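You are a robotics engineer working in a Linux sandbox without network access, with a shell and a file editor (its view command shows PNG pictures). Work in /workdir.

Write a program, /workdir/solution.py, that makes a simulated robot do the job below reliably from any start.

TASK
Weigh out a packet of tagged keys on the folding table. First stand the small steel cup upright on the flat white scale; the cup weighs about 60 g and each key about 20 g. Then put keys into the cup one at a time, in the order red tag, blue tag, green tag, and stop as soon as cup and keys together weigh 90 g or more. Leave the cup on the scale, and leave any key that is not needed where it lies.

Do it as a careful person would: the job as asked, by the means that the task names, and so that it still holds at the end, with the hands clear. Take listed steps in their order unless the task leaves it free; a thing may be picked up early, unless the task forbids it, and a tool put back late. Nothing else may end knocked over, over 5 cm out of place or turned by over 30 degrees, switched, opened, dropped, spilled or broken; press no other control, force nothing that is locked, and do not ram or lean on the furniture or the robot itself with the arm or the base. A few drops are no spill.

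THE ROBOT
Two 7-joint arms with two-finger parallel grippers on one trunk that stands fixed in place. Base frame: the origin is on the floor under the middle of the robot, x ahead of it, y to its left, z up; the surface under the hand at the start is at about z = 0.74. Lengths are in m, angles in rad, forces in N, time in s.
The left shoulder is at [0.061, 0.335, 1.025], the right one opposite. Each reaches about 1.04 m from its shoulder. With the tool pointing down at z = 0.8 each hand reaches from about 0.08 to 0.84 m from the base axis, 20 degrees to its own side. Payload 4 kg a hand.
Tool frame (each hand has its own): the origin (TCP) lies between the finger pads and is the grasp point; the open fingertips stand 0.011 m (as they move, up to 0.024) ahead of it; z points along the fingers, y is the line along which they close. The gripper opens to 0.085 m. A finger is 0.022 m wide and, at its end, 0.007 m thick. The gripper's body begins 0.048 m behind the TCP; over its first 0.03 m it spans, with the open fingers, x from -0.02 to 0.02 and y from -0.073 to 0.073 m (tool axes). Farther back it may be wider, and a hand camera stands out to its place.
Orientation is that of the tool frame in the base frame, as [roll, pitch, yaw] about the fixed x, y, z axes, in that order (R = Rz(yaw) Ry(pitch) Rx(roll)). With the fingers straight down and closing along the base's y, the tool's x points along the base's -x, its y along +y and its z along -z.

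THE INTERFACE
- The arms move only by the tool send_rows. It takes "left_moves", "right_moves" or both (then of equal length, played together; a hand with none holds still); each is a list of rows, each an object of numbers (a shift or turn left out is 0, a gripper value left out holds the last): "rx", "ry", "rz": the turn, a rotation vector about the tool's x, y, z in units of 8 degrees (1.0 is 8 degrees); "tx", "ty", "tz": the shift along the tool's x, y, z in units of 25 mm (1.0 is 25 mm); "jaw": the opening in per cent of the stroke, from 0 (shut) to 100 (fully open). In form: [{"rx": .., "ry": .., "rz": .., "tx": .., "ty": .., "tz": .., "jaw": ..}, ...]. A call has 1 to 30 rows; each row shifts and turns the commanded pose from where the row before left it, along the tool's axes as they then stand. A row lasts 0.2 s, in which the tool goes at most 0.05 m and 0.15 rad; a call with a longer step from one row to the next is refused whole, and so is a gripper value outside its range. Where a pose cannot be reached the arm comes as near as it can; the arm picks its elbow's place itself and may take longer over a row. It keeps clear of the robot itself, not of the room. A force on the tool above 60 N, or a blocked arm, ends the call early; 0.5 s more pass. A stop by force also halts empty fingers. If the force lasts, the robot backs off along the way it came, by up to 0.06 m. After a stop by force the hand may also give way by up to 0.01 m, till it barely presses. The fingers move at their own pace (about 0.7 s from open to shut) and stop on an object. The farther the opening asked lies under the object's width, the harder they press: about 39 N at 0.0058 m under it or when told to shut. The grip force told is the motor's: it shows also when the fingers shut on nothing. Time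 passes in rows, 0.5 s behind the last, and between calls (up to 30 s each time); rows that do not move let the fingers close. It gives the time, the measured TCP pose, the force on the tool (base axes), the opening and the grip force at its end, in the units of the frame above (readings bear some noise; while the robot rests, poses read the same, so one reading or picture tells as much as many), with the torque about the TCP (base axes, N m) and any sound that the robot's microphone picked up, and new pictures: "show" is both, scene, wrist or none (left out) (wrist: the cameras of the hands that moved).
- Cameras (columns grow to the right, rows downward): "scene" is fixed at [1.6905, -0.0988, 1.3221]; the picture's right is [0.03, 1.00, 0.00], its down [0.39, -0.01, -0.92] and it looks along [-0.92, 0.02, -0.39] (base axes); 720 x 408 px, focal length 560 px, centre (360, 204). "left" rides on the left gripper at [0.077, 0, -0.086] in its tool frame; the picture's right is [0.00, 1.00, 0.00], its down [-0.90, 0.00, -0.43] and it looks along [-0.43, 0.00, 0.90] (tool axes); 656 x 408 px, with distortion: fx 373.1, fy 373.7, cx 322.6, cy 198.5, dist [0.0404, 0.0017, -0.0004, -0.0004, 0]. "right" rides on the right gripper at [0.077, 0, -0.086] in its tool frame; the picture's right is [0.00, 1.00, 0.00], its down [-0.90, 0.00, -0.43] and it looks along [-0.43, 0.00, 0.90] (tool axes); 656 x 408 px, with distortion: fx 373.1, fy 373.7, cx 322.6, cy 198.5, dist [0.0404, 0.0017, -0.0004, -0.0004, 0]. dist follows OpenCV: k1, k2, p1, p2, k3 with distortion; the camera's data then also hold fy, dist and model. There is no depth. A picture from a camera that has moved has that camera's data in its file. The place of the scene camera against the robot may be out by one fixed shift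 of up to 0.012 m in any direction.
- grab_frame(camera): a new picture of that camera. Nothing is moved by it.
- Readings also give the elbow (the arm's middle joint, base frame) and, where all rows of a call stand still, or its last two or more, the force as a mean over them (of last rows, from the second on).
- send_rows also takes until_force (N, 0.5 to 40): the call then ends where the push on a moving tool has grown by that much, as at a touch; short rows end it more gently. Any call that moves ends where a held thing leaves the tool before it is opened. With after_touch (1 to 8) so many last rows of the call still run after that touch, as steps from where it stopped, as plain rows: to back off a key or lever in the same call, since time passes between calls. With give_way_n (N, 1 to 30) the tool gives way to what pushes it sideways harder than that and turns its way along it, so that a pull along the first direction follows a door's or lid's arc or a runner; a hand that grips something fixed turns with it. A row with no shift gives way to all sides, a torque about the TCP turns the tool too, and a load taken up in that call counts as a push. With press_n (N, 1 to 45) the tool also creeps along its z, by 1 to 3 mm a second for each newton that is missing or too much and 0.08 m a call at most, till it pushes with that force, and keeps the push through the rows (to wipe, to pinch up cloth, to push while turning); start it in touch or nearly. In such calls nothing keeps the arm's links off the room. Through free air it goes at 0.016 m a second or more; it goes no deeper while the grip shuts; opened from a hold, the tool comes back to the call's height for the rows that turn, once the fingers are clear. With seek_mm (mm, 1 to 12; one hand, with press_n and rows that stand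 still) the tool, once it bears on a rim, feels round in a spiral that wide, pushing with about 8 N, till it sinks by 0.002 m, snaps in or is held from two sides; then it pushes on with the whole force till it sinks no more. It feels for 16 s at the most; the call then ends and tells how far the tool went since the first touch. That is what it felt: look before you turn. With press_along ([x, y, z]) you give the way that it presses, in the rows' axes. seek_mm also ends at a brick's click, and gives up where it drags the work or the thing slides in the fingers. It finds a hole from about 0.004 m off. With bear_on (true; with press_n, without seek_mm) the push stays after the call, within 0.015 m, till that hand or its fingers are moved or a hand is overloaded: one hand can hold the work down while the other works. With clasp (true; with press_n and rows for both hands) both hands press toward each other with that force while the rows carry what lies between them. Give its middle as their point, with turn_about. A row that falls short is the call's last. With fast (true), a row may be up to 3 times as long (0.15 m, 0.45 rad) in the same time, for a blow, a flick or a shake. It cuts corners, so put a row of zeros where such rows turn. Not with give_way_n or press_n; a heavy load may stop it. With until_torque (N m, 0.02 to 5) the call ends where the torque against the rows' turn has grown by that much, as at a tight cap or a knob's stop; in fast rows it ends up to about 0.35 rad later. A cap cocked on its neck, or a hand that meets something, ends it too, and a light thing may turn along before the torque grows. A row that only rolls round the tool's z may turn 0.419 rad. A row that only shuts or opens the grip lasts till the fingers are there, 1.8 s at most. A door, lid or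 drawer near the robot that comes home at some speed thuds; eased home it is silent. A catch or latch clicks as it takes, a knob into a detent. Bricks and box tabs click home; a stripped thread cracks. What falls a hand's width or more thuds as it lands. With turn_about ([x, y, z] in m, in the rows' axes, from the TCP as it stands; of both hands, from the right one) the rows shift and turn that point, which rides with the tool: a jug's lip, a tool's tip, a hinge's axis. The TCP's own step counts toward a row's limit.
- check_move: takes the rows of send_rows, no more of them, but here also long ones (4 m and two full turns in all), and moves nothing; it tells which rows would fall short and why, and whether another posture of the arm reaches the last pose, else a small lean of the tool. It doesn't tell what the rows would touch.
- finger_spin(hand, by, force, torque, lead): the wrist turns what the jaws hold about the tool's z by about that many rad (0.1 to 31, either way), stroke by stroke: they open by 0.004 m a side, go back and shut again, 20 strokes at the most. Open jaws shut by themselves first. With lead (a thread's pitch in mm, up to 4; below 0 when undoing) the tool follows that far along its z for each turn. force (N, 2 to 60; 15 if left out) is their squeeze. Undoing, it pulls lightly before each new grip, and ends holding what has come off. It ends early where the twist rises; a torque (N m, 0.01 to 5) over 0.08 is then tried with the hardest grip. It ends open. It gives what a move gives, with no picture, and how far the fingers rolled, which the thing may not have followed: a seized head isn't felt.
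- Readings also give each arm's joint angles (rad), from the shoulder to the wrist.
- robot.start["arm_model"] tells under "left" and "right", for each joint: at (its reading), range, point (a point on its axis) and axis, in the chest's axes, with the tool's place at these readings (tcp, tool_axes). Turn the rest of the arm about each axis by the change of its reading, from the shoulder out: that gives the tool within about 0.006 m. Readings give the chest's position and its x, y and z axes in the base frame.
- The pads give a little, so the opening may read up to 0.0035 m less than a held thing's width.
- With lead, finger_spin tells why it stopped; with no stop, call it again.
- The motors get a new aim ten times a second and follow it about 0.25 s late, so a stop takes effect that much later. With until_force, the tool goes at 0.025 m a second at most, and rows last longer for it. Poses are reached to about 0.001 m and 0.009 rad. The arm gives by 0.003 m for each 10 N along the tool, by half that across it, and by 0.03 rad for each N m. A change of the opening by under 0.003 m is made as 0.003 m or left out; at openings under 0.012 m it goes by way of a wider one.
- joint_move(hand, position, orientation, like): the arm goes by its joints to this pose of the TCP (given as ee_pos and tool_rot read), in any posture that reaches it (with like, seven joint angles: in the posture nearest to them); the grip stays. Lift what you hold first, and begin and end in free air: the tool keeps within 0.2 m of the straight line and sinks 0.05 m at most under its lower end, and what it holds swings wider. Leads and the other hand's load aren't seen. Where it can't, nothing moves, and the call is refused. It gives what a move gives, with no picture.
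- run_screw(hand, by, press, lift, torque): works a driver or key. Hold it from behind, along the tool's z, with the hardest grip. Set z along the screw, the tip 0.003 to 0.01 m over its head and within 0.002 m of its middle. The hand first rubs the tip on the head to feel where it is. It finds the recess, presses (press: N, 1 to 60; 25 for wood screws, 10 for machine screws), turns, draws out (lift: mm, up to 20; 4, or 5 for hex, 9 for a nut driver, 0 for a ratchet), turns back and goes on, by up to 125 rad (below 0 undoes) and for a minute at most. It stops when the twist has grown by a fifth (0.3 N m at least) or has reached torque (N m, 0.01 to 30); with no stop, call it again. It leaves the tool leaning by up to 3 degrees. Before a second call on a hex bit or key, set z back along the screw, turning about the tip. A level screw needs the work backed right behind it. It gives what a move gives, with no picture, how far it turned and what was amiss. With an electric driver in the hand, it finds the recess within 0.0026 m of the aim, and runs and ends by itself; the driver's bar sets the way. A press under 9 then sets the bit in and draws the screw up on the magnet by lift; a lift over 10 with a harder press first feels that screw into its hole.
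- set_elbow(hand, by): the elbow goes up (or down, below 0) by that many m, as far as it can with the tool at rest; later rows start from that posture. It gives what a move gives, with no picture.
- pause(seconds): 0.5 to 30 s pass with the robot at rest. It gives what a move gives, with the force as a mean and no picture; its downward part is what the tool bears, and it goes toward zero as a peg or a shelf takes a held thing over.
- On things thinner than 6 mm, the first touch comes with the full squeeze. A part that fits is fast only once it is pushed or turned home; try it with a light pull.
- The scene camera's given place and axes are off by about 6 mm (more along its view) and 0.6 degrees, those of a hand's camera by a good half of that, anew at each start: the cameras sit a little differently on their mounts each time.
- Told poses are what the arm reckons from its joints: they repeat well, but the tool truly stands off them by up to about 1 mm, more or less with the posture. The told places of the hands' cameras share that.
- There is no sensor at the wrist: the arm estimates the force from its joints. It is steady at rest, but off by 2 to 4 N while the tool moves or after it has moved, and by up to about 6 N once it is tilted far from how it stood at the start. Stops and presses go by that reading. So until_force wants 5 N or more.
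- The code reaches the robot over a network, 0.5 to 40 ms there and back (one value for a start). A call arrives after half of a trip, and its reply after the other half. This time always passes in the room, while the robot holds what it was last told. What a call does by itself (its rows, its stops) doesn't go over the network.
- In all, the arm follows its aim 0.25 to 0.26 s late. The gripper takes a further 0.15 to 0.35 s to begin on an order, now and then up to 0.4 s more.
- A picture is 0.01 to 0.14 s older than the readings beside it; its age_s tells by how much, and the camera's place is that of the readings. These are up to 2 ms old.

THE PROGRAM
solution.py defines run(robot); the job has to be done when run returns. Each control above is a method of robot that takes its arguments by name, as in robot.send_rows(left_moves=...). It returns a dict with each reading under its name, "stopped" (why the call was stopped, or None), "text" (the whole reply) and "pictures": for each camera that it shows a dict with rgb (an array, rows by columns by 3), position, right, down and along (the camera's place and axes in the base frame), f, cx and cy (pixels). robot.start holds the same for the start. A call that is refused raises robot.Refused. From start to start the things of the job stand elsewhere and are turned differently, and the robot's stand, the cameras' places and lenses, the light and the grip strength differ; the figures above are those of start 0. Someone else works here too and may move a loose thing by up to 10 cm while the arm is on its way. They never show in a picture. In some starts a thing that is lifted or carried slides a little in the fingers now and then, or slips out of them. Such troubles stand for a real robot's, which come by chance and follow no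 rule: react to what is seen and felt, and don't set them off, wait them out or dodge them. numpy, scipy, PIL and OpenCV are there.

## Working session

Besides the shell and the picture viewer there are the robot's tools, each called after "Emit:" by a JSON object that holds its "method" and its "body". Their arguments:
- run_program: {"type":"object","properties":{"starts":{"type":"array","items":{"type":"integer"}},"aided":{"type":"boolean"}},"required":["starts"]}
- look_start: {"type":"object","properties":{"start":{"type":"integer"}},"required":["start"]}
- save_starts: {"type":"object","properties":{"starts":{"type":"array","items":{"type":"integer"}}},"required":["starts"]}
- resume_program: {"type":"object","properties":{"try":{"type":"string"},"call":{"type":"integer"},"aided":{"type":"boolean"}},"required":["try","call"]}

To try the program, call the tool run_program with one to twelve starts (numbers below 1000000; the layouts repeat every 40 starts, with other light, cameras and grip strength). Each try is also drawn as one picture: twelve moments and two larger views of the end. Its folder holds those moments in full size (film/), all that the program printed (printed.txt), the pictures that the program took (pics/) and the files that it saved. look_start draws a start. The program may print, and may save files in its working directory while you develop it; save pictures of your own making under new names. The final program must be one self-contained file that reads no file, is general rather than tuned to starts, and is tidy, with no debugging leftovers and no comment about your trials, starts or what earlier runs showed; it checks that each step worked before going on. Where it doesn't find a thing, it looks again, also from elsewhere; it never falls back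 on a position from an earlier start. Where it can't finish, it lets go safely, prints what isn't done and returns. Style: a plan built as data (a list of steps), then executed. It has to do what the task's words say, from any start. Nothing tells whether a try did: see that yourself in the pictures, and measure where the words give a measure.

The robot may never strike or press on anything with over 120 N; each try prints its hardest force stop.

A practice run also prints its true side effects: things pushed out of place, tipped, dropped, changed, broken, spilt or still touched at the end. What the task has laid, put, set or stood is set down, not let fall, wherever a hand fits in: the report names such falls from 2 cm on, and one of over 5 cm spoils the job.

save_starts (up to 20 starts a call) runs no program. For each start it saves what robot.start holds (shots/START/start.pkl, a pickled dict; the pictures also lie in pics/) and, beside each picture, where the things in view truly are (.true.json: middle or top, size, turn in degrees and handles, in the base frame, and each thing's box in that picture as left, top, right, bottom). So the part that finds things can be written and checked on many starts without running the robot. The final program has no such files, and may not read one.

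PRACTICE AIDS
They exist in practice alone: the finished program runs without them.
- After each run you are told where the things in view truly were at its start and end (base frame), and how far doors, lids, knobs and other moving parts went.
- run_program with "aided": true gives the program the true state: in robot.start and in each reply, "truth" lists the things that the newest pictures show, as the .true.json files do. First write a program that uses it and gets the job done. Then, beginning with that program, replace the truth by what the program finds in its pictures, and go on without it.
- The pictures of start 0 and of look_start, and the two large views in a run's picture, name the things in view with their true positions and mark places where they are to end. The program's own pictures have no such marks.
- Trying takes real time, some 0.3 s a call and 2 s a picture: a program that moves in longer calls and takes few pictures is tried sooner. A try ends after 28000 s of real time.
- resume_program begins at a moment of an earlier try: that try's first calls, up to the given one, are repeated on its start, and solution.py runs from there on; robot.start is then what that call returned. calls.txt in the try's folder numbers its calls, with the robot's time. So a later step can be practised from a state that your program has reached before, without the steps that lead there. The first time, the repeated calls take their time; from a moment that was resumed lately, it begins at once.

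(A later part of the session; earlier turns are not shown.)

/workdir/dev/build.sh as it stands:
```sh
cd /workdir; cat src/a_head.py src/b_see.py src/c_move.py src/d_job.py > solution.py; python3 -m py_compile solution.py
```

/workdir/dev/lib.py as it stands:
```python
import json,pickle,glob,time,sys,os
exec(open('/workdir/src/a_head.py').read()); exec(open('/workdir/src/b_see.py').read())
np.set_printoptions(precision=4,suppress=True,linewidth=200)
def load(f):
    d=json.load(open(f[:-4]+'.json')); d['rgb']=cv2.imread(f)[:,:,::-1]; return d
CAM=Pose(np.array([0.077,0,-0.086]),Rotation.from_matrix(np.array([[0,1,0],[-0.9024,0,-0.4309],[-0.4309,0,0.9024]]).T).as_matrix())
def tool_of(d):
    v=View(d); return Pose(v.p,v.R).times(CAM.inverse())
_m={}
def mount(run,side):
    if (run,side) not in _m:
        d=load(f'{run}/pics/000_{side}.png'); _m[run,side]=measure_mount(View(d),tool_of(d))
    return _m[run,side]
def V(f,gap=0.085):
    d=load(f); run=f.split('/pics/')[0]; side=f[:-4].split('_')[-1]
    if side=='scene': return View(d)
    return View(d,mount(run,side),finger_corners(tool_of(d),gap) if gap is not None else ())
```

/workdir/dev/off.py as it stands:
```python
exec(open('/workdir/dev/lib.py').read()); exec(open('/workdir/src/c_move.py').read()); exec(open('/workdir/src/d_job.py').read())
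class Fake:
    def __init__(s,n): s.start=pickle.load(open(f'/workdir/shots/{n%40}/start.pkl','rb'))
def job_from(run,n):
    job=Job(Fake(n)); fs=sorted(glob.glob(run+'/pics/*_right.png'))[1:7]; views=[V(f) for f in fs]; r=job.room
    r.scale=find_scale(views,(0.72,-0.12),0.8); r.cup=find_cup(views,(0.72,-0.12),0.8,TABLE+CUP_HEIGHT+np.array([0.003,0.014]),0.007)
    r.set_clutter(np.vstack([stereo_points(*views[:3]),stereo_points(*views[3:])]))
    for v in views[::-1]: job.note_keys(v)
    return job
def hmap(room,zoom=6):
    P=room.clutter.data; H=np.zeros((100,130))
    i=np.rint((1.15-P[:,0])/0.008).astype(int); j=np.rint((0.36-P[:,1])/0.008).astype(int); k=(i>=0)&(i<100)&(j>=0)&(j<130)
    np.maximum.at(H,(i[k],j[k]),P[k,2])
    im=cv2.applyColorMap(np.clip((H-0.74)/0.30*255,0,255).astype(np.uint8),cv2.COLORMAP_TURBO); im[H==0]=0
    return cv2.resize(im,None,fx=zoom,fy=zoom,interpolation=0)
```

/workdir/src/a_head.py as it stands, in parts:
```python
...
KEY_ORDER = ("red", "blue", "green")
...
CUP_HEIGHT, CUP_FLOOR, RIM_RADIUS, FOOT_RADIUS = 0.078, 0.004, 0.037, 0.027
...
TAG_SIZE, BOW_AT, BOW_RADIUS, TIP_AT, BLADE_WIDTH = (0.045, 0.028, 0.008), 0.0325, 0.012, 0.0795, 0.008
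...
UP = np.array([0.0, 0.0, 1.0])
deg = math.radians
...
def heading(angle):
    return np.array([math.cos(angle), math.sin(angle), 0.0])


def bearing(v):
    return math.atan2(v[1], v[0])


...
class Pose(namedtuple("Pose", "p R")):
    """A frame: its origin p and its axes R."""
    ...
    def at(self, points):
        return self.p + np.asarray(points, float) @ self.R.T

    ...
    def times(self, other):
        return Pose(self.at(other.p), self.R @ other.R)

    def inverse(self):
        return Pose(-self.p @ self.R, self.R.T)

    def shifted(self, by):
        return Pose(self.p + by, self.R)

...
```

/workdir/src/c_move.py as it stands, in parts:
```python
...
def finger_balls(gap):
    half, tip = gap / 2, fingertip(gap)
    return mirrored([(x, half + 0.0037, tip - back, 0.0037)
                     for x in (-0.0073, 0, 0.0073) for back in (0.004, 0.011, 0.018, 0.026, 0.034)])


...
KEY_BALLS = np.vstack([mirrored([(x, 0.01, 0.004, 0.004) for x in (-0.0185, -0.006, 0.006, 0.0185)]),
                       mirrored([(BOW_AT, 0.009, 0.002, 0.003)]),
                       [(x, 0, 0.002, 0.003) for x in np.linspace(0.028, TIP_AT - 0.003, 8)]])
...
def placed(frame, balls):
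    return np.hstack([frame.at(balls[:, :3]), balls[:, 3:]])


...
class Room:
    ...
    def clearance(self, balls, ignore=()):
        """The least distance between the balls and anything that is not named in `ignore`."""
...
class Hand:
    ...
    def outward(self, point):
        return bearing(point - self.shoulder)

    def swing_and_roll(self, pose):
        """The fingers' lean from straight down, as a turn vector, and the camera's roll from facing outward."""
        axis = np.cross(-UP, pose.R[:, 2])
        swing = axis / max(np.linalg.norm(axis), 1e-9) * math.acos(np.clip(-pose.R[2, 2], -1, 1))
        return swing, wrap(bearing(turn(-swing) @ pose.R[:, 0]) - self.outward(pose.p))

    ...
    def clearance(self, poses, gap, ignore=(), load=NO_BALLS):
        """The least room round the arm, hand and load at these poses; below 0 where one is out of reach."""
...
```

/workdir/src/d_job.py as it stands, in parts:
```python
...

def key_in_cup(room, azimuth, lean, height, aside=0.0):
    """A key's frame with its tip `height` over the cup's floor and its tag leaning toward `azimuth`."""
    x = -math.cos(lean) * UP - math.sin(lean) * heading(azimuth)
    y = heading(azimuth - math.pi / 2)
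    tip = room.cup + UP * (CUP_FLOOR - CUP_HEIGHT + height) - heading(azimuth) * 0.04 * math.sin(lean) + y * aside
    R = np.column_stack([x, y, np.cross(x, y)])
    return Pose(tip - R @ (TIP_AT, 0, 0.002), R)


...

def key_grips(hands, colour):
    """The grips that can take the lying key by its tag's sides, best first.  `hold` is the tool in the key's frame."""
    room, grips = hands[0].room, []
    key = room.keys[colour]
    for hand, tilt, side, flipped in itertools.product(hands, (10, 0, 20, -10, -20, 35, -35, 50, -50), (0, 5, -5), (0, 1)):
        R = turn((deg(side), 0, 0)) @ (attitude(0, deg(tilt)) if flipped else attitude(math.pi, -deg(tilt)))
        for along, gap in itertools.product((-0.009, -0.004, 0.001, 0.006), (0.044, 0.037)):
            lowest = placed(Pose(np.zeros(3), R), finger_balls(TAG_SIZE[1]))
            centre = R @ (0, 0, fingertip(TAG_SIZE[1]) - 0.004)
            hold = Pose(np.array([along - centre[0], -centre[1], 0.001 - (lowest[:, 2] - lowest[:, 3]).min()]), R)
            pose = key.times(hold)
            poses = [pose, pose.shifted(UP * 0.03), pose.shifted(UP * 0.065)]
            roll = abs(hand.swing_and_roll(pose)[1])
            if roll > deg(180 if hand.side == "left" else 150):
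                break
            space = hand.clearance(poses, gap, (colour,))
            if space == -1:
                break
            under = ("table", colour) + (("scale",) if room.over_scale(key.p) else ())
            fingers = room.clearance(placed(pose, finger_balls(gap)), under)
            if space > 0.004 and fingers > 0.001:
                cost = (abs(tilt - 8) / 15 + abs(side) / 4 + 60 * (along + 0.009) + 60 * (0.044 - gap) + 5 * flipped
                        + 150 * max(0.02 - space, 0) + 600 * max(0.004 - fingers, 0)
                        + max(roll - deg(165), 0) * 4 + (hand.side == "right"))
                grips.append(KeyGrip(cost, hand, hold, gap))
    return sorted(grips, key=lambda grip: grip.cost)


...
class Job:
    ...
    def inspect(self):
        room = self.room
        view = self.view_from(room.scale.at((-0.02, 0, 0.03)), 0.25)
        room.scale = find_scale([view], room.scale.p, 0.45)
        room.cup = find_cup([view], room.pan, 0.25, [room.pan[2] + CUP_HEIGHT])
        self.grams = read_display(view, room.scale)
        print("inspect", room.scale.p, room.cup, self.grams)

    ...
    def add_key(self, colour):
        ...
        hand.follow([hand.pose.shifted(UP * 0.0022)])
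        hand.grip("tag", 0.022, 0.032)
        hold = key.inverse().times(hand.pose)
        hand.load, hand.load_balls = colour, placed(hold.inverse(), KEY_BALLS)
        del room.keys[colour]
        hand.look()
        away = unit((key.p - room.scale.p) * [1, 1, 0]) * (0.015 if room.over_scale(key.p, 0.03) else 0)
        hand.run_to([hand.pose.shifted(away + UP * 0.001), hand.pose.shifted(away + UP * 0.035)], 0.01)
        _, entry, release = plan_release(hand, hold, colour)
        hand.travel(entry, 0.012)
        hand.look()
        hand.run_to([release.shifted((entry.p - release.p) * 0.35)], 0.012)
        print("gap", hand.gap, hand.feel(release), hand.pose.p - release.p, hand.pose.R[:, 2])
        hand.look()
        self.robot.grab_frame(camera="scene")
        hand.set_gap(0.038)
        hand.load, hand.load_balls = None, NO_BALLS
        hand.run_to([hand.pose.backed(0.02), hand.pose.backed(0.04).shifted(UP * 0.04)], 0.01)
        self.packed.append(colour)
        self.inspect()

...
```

View /workdir/view/b.png

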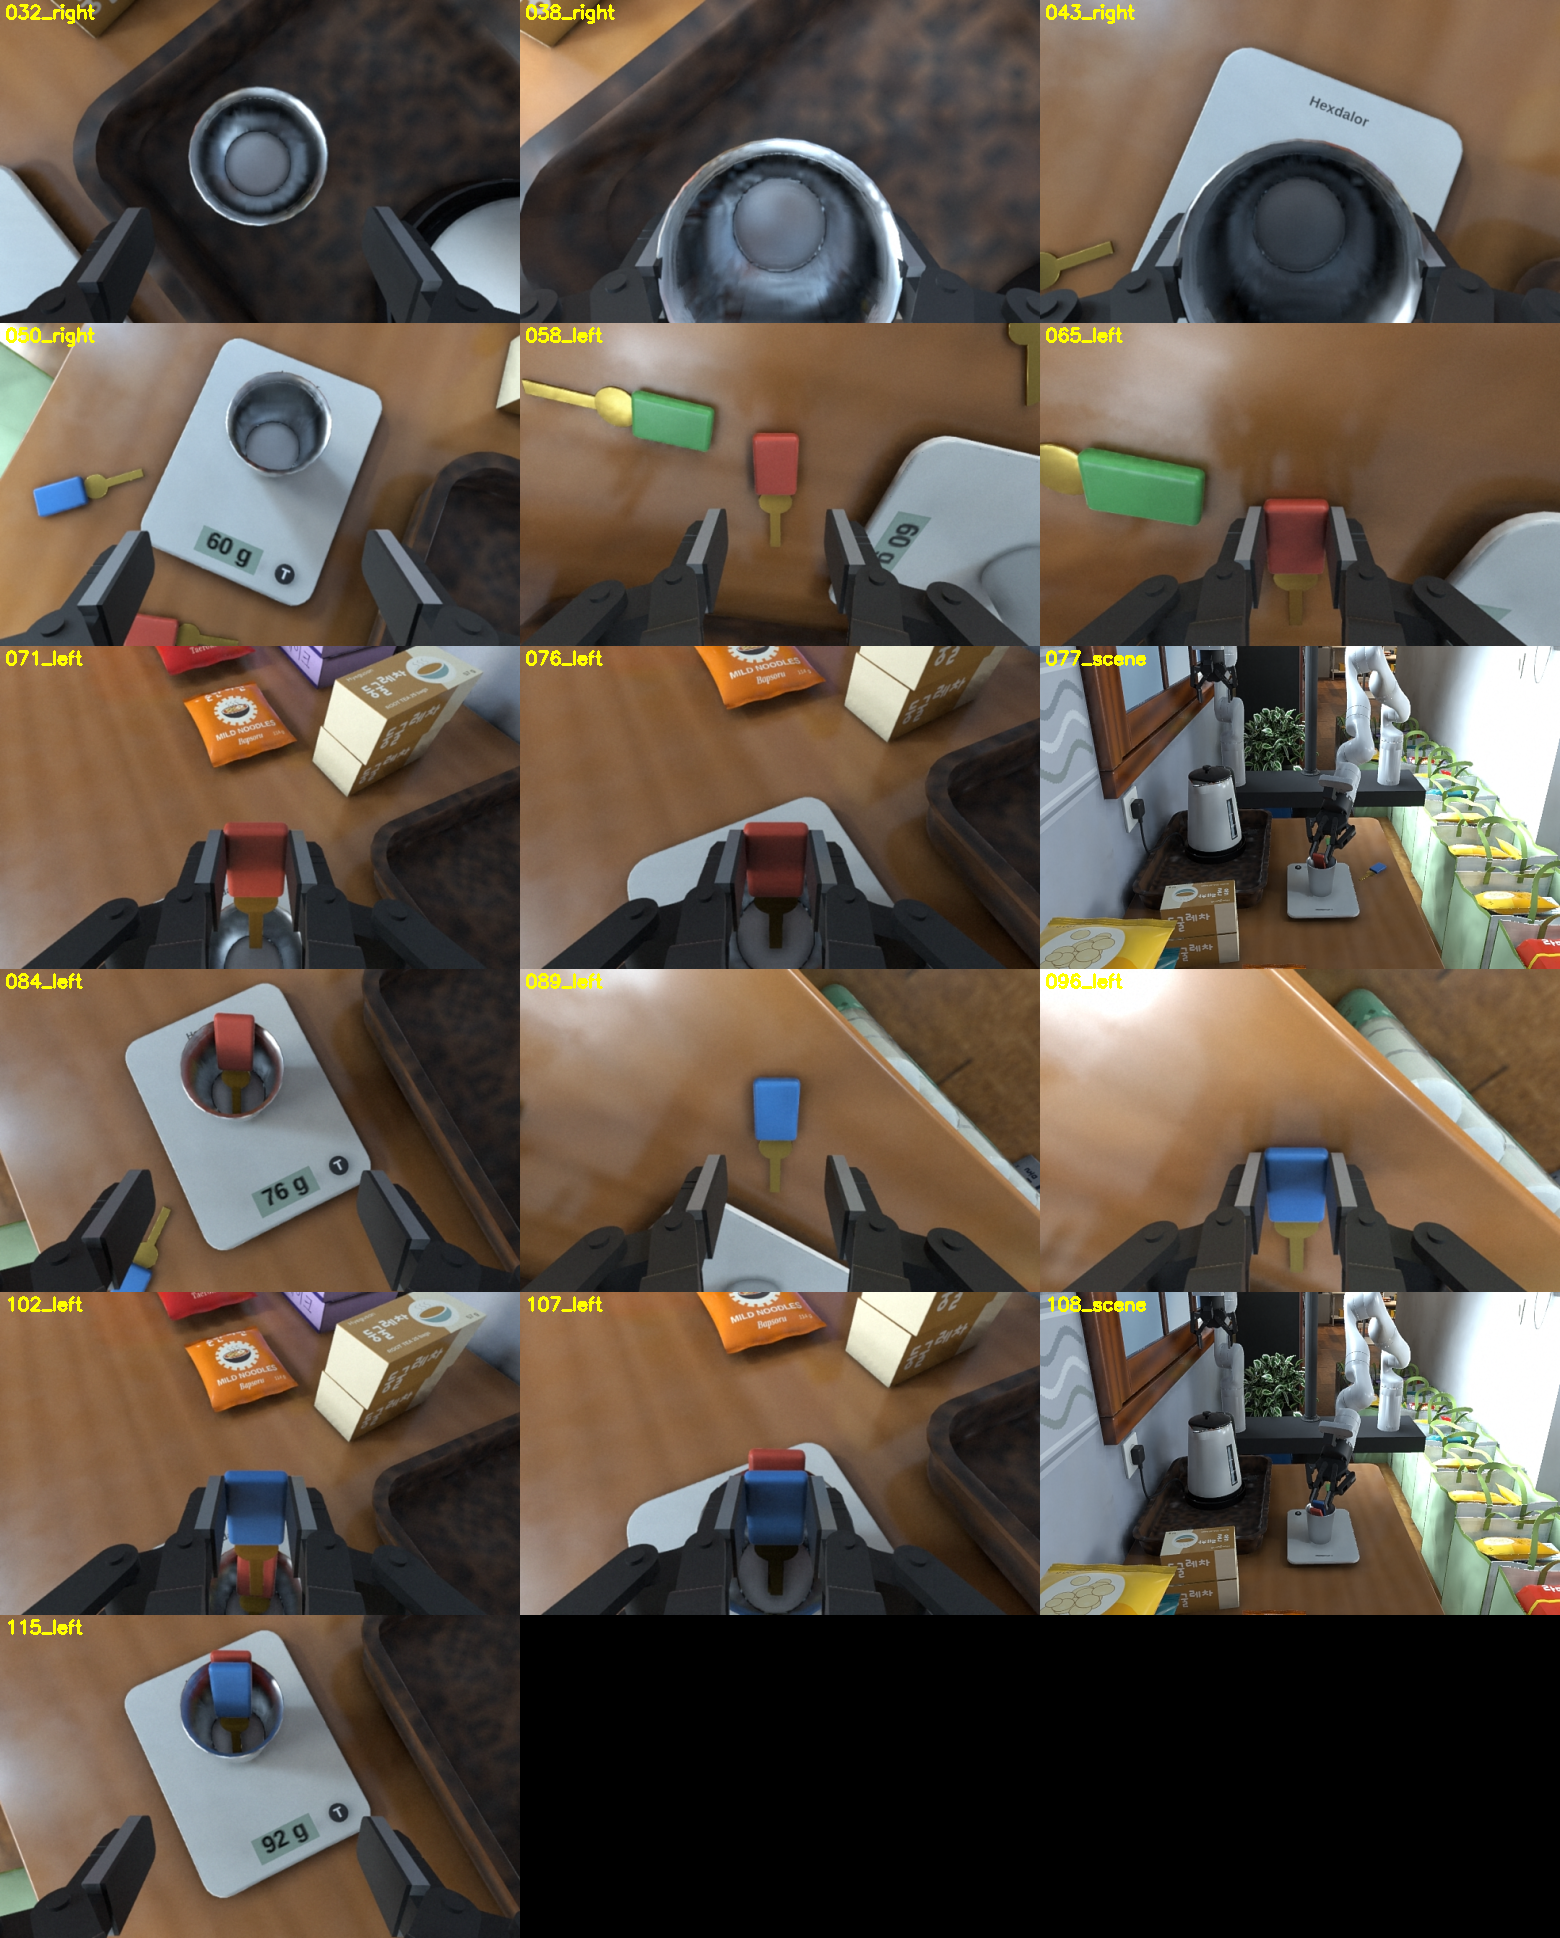

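```bash
cd /workdir && python3 - <<'EOF'
p='src/d_job.py'; s=open(p).read()
a=s.index('def key_in_cup'); b=s.index('def key_grips')
s=s[:a]+'''def key_in_cup(room, azimuth, lean, height=0.0, back=0.02):
    """The frame of a key that leans toward `azimuth`, its tip `height` over the cup's floor and `back` off its axis."""
    x = -math.cos(lean) * UP - math.sin(lean) * heading(azimuth)
    y = heading(azimuth - math.pi / 2)
    tip = room.cup + UP * (CUP_FLOOR - CUP_HEIGHT + height) - heading(azimuth) * back
    R = np.column_stack([x, y, np.cross(x, y)])
    return Pose(tip - R @ (TIP_AT, 0, 0.002), R)


def plan_release(hand, hold, colour):
    """(cost, entry pose, release pose) of the best way to stand a held key in the cup, or None."""
    room, options = hand.room, []
    for turned, lean, back in itertools.product((0, -15, 15, -30, 30), (20, 13, 6), (0.014, 0.019)):
        azimuth = hand.outward(room.cup) + deg(turned)
        for height in np.arange(0.004, 0.03, 0.003):
            key = key_in_cup(room, azimuth, deg(lean), height, back)
            rise = UP * (CUP_HEIGHT + 0.018 - height) + heading(azimuth) * 0.006
            keys = [key.shifted(rise * part) for part in (0, 0.25, 0.6, 1)]
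            if room.clearance(np.vstack([placed(key, KEY_BALLS) for key in keys]), (colour, "scale")) < 0.002:
                continue
            poses = [key.times(hold) for key in keys]
            if abs(hand.swing_and_roll(poses[0])[1]) > deg(100):
                break
            space = hand.clearance(poses, 0.038, (colour,), finger_balls(0.038))
            if space > 0.003:
                fall = height + 0.05 * (math.cos(deg(lean)) - math.cos(deg(30)))
                options.append((100 * fall + abs(turned) / 60, poses[-1], poses[0]))
            if space > 0.003 or space == -1:
                break
    return min(options, key=lambda option: option[0], default=None)


'''+s[b:]
s=s.replace('''        self.packed.append(colour)
        self.inspect()''','''        room.keys[colour] = key_in_cup(room, bearing(-release.times(hold.inverse()).R[:, 2]), deg(30 - 6 * len(self.packed)))
        self.packed.append(colour)
        self.inspect()''')
s=s.replace('''        _, entry, release = plan_release(hand, hold, colour)
''','''        cost, entry, release = plan_release(hand, hold, colour)
        print("release", cost, release.times(hold.inverse()).at((TIP_AT, 0, 0.002)) - room.cup + UP * 0.074)
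''')
open(p,'w').write(s)
EOF
sh dev/build.sh; cat > dev/t13.py <<'EOF'
exec(open('dev/off.py').read())
job=job_from('runs/006_start0',0); room=job.room
cv2.imwrite('view/a.png',hmap(room))
room.cup=room.pan+UP*CUP_HEIGHT
for i,c in enumerate(KEY_ORDER):
    t=time.time(); g=key_grips(job.hands,c)[0]; t1=time.time(); r=plan_release(g.hand,g.hold,c)
    k=r[2].times(g.hold.inverse())
    print(c,r[0],k.at((TIP_AT,0,0.002))-room.cup+UP*0.074,np.degrees(np.arccos(-k.R[2,0])),t1-t,time.time()-t1)
    room.keys[c]=key_in_cup(room,bearing(-k.R[:,2]),deg(30-6*i))
EOF
python3 dev/t13.py
```

```text
red 0.7683360850073486 [-0.0127  0.0058  0.004 ] 19.999999999999993 0.8625726699829102 0.05854392051696777
blue 1.542482457919173 [-0.011   0.0155  0.004 ] 6.000000000000086 0.16385865211486816 0.14079070091247559
green 2.2424824579191727 [-0.0173  0.0079  0.016 ] 6.000000000000086 0.786083459854126 0.15348362922668457
```

View /workdir/view/a.png

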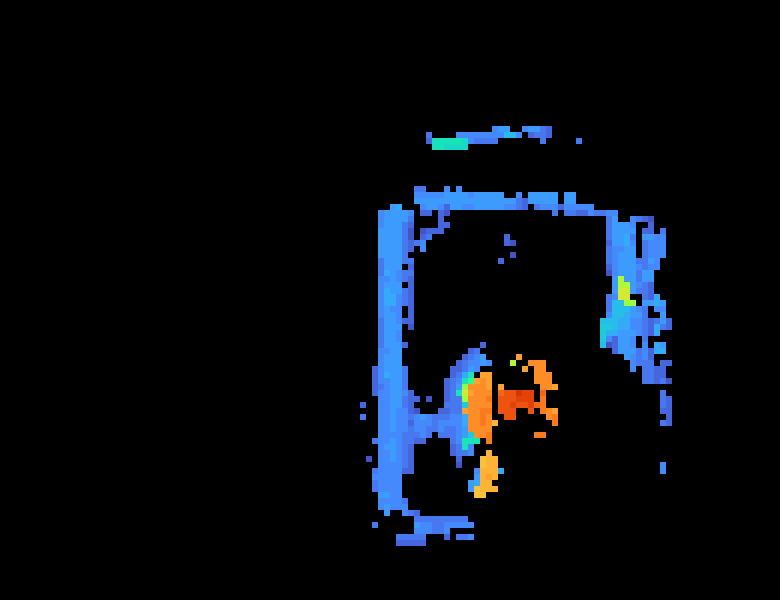

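```bash
cd /workdir && sed -i 's/(20, 13, 6), (0.014, 0.019)/(20, 15, 10), (0.014, 0.019)/; s|abs(turned) / 60, poses|abs(turned) / 25, poses|' src/d_job.py && sh dev/build.sh && python3 dev/t13.py
```

```text
red 0.7683360850073486 [-0.0127  0.0058  0.004 ] 19.999999999999993 0.8329811096191406 0.05574941635131836
blue 1.9683360850073488 [-0.0173  0.0079  0.016 ] 19.999999999999993 0.16655683517456055 0.14011931419372559
green 2.399502112523148 [-0.0173  0.0079  0.019 ] 15.000000000000018 0.7804112434387207 0.15179872512817383
```

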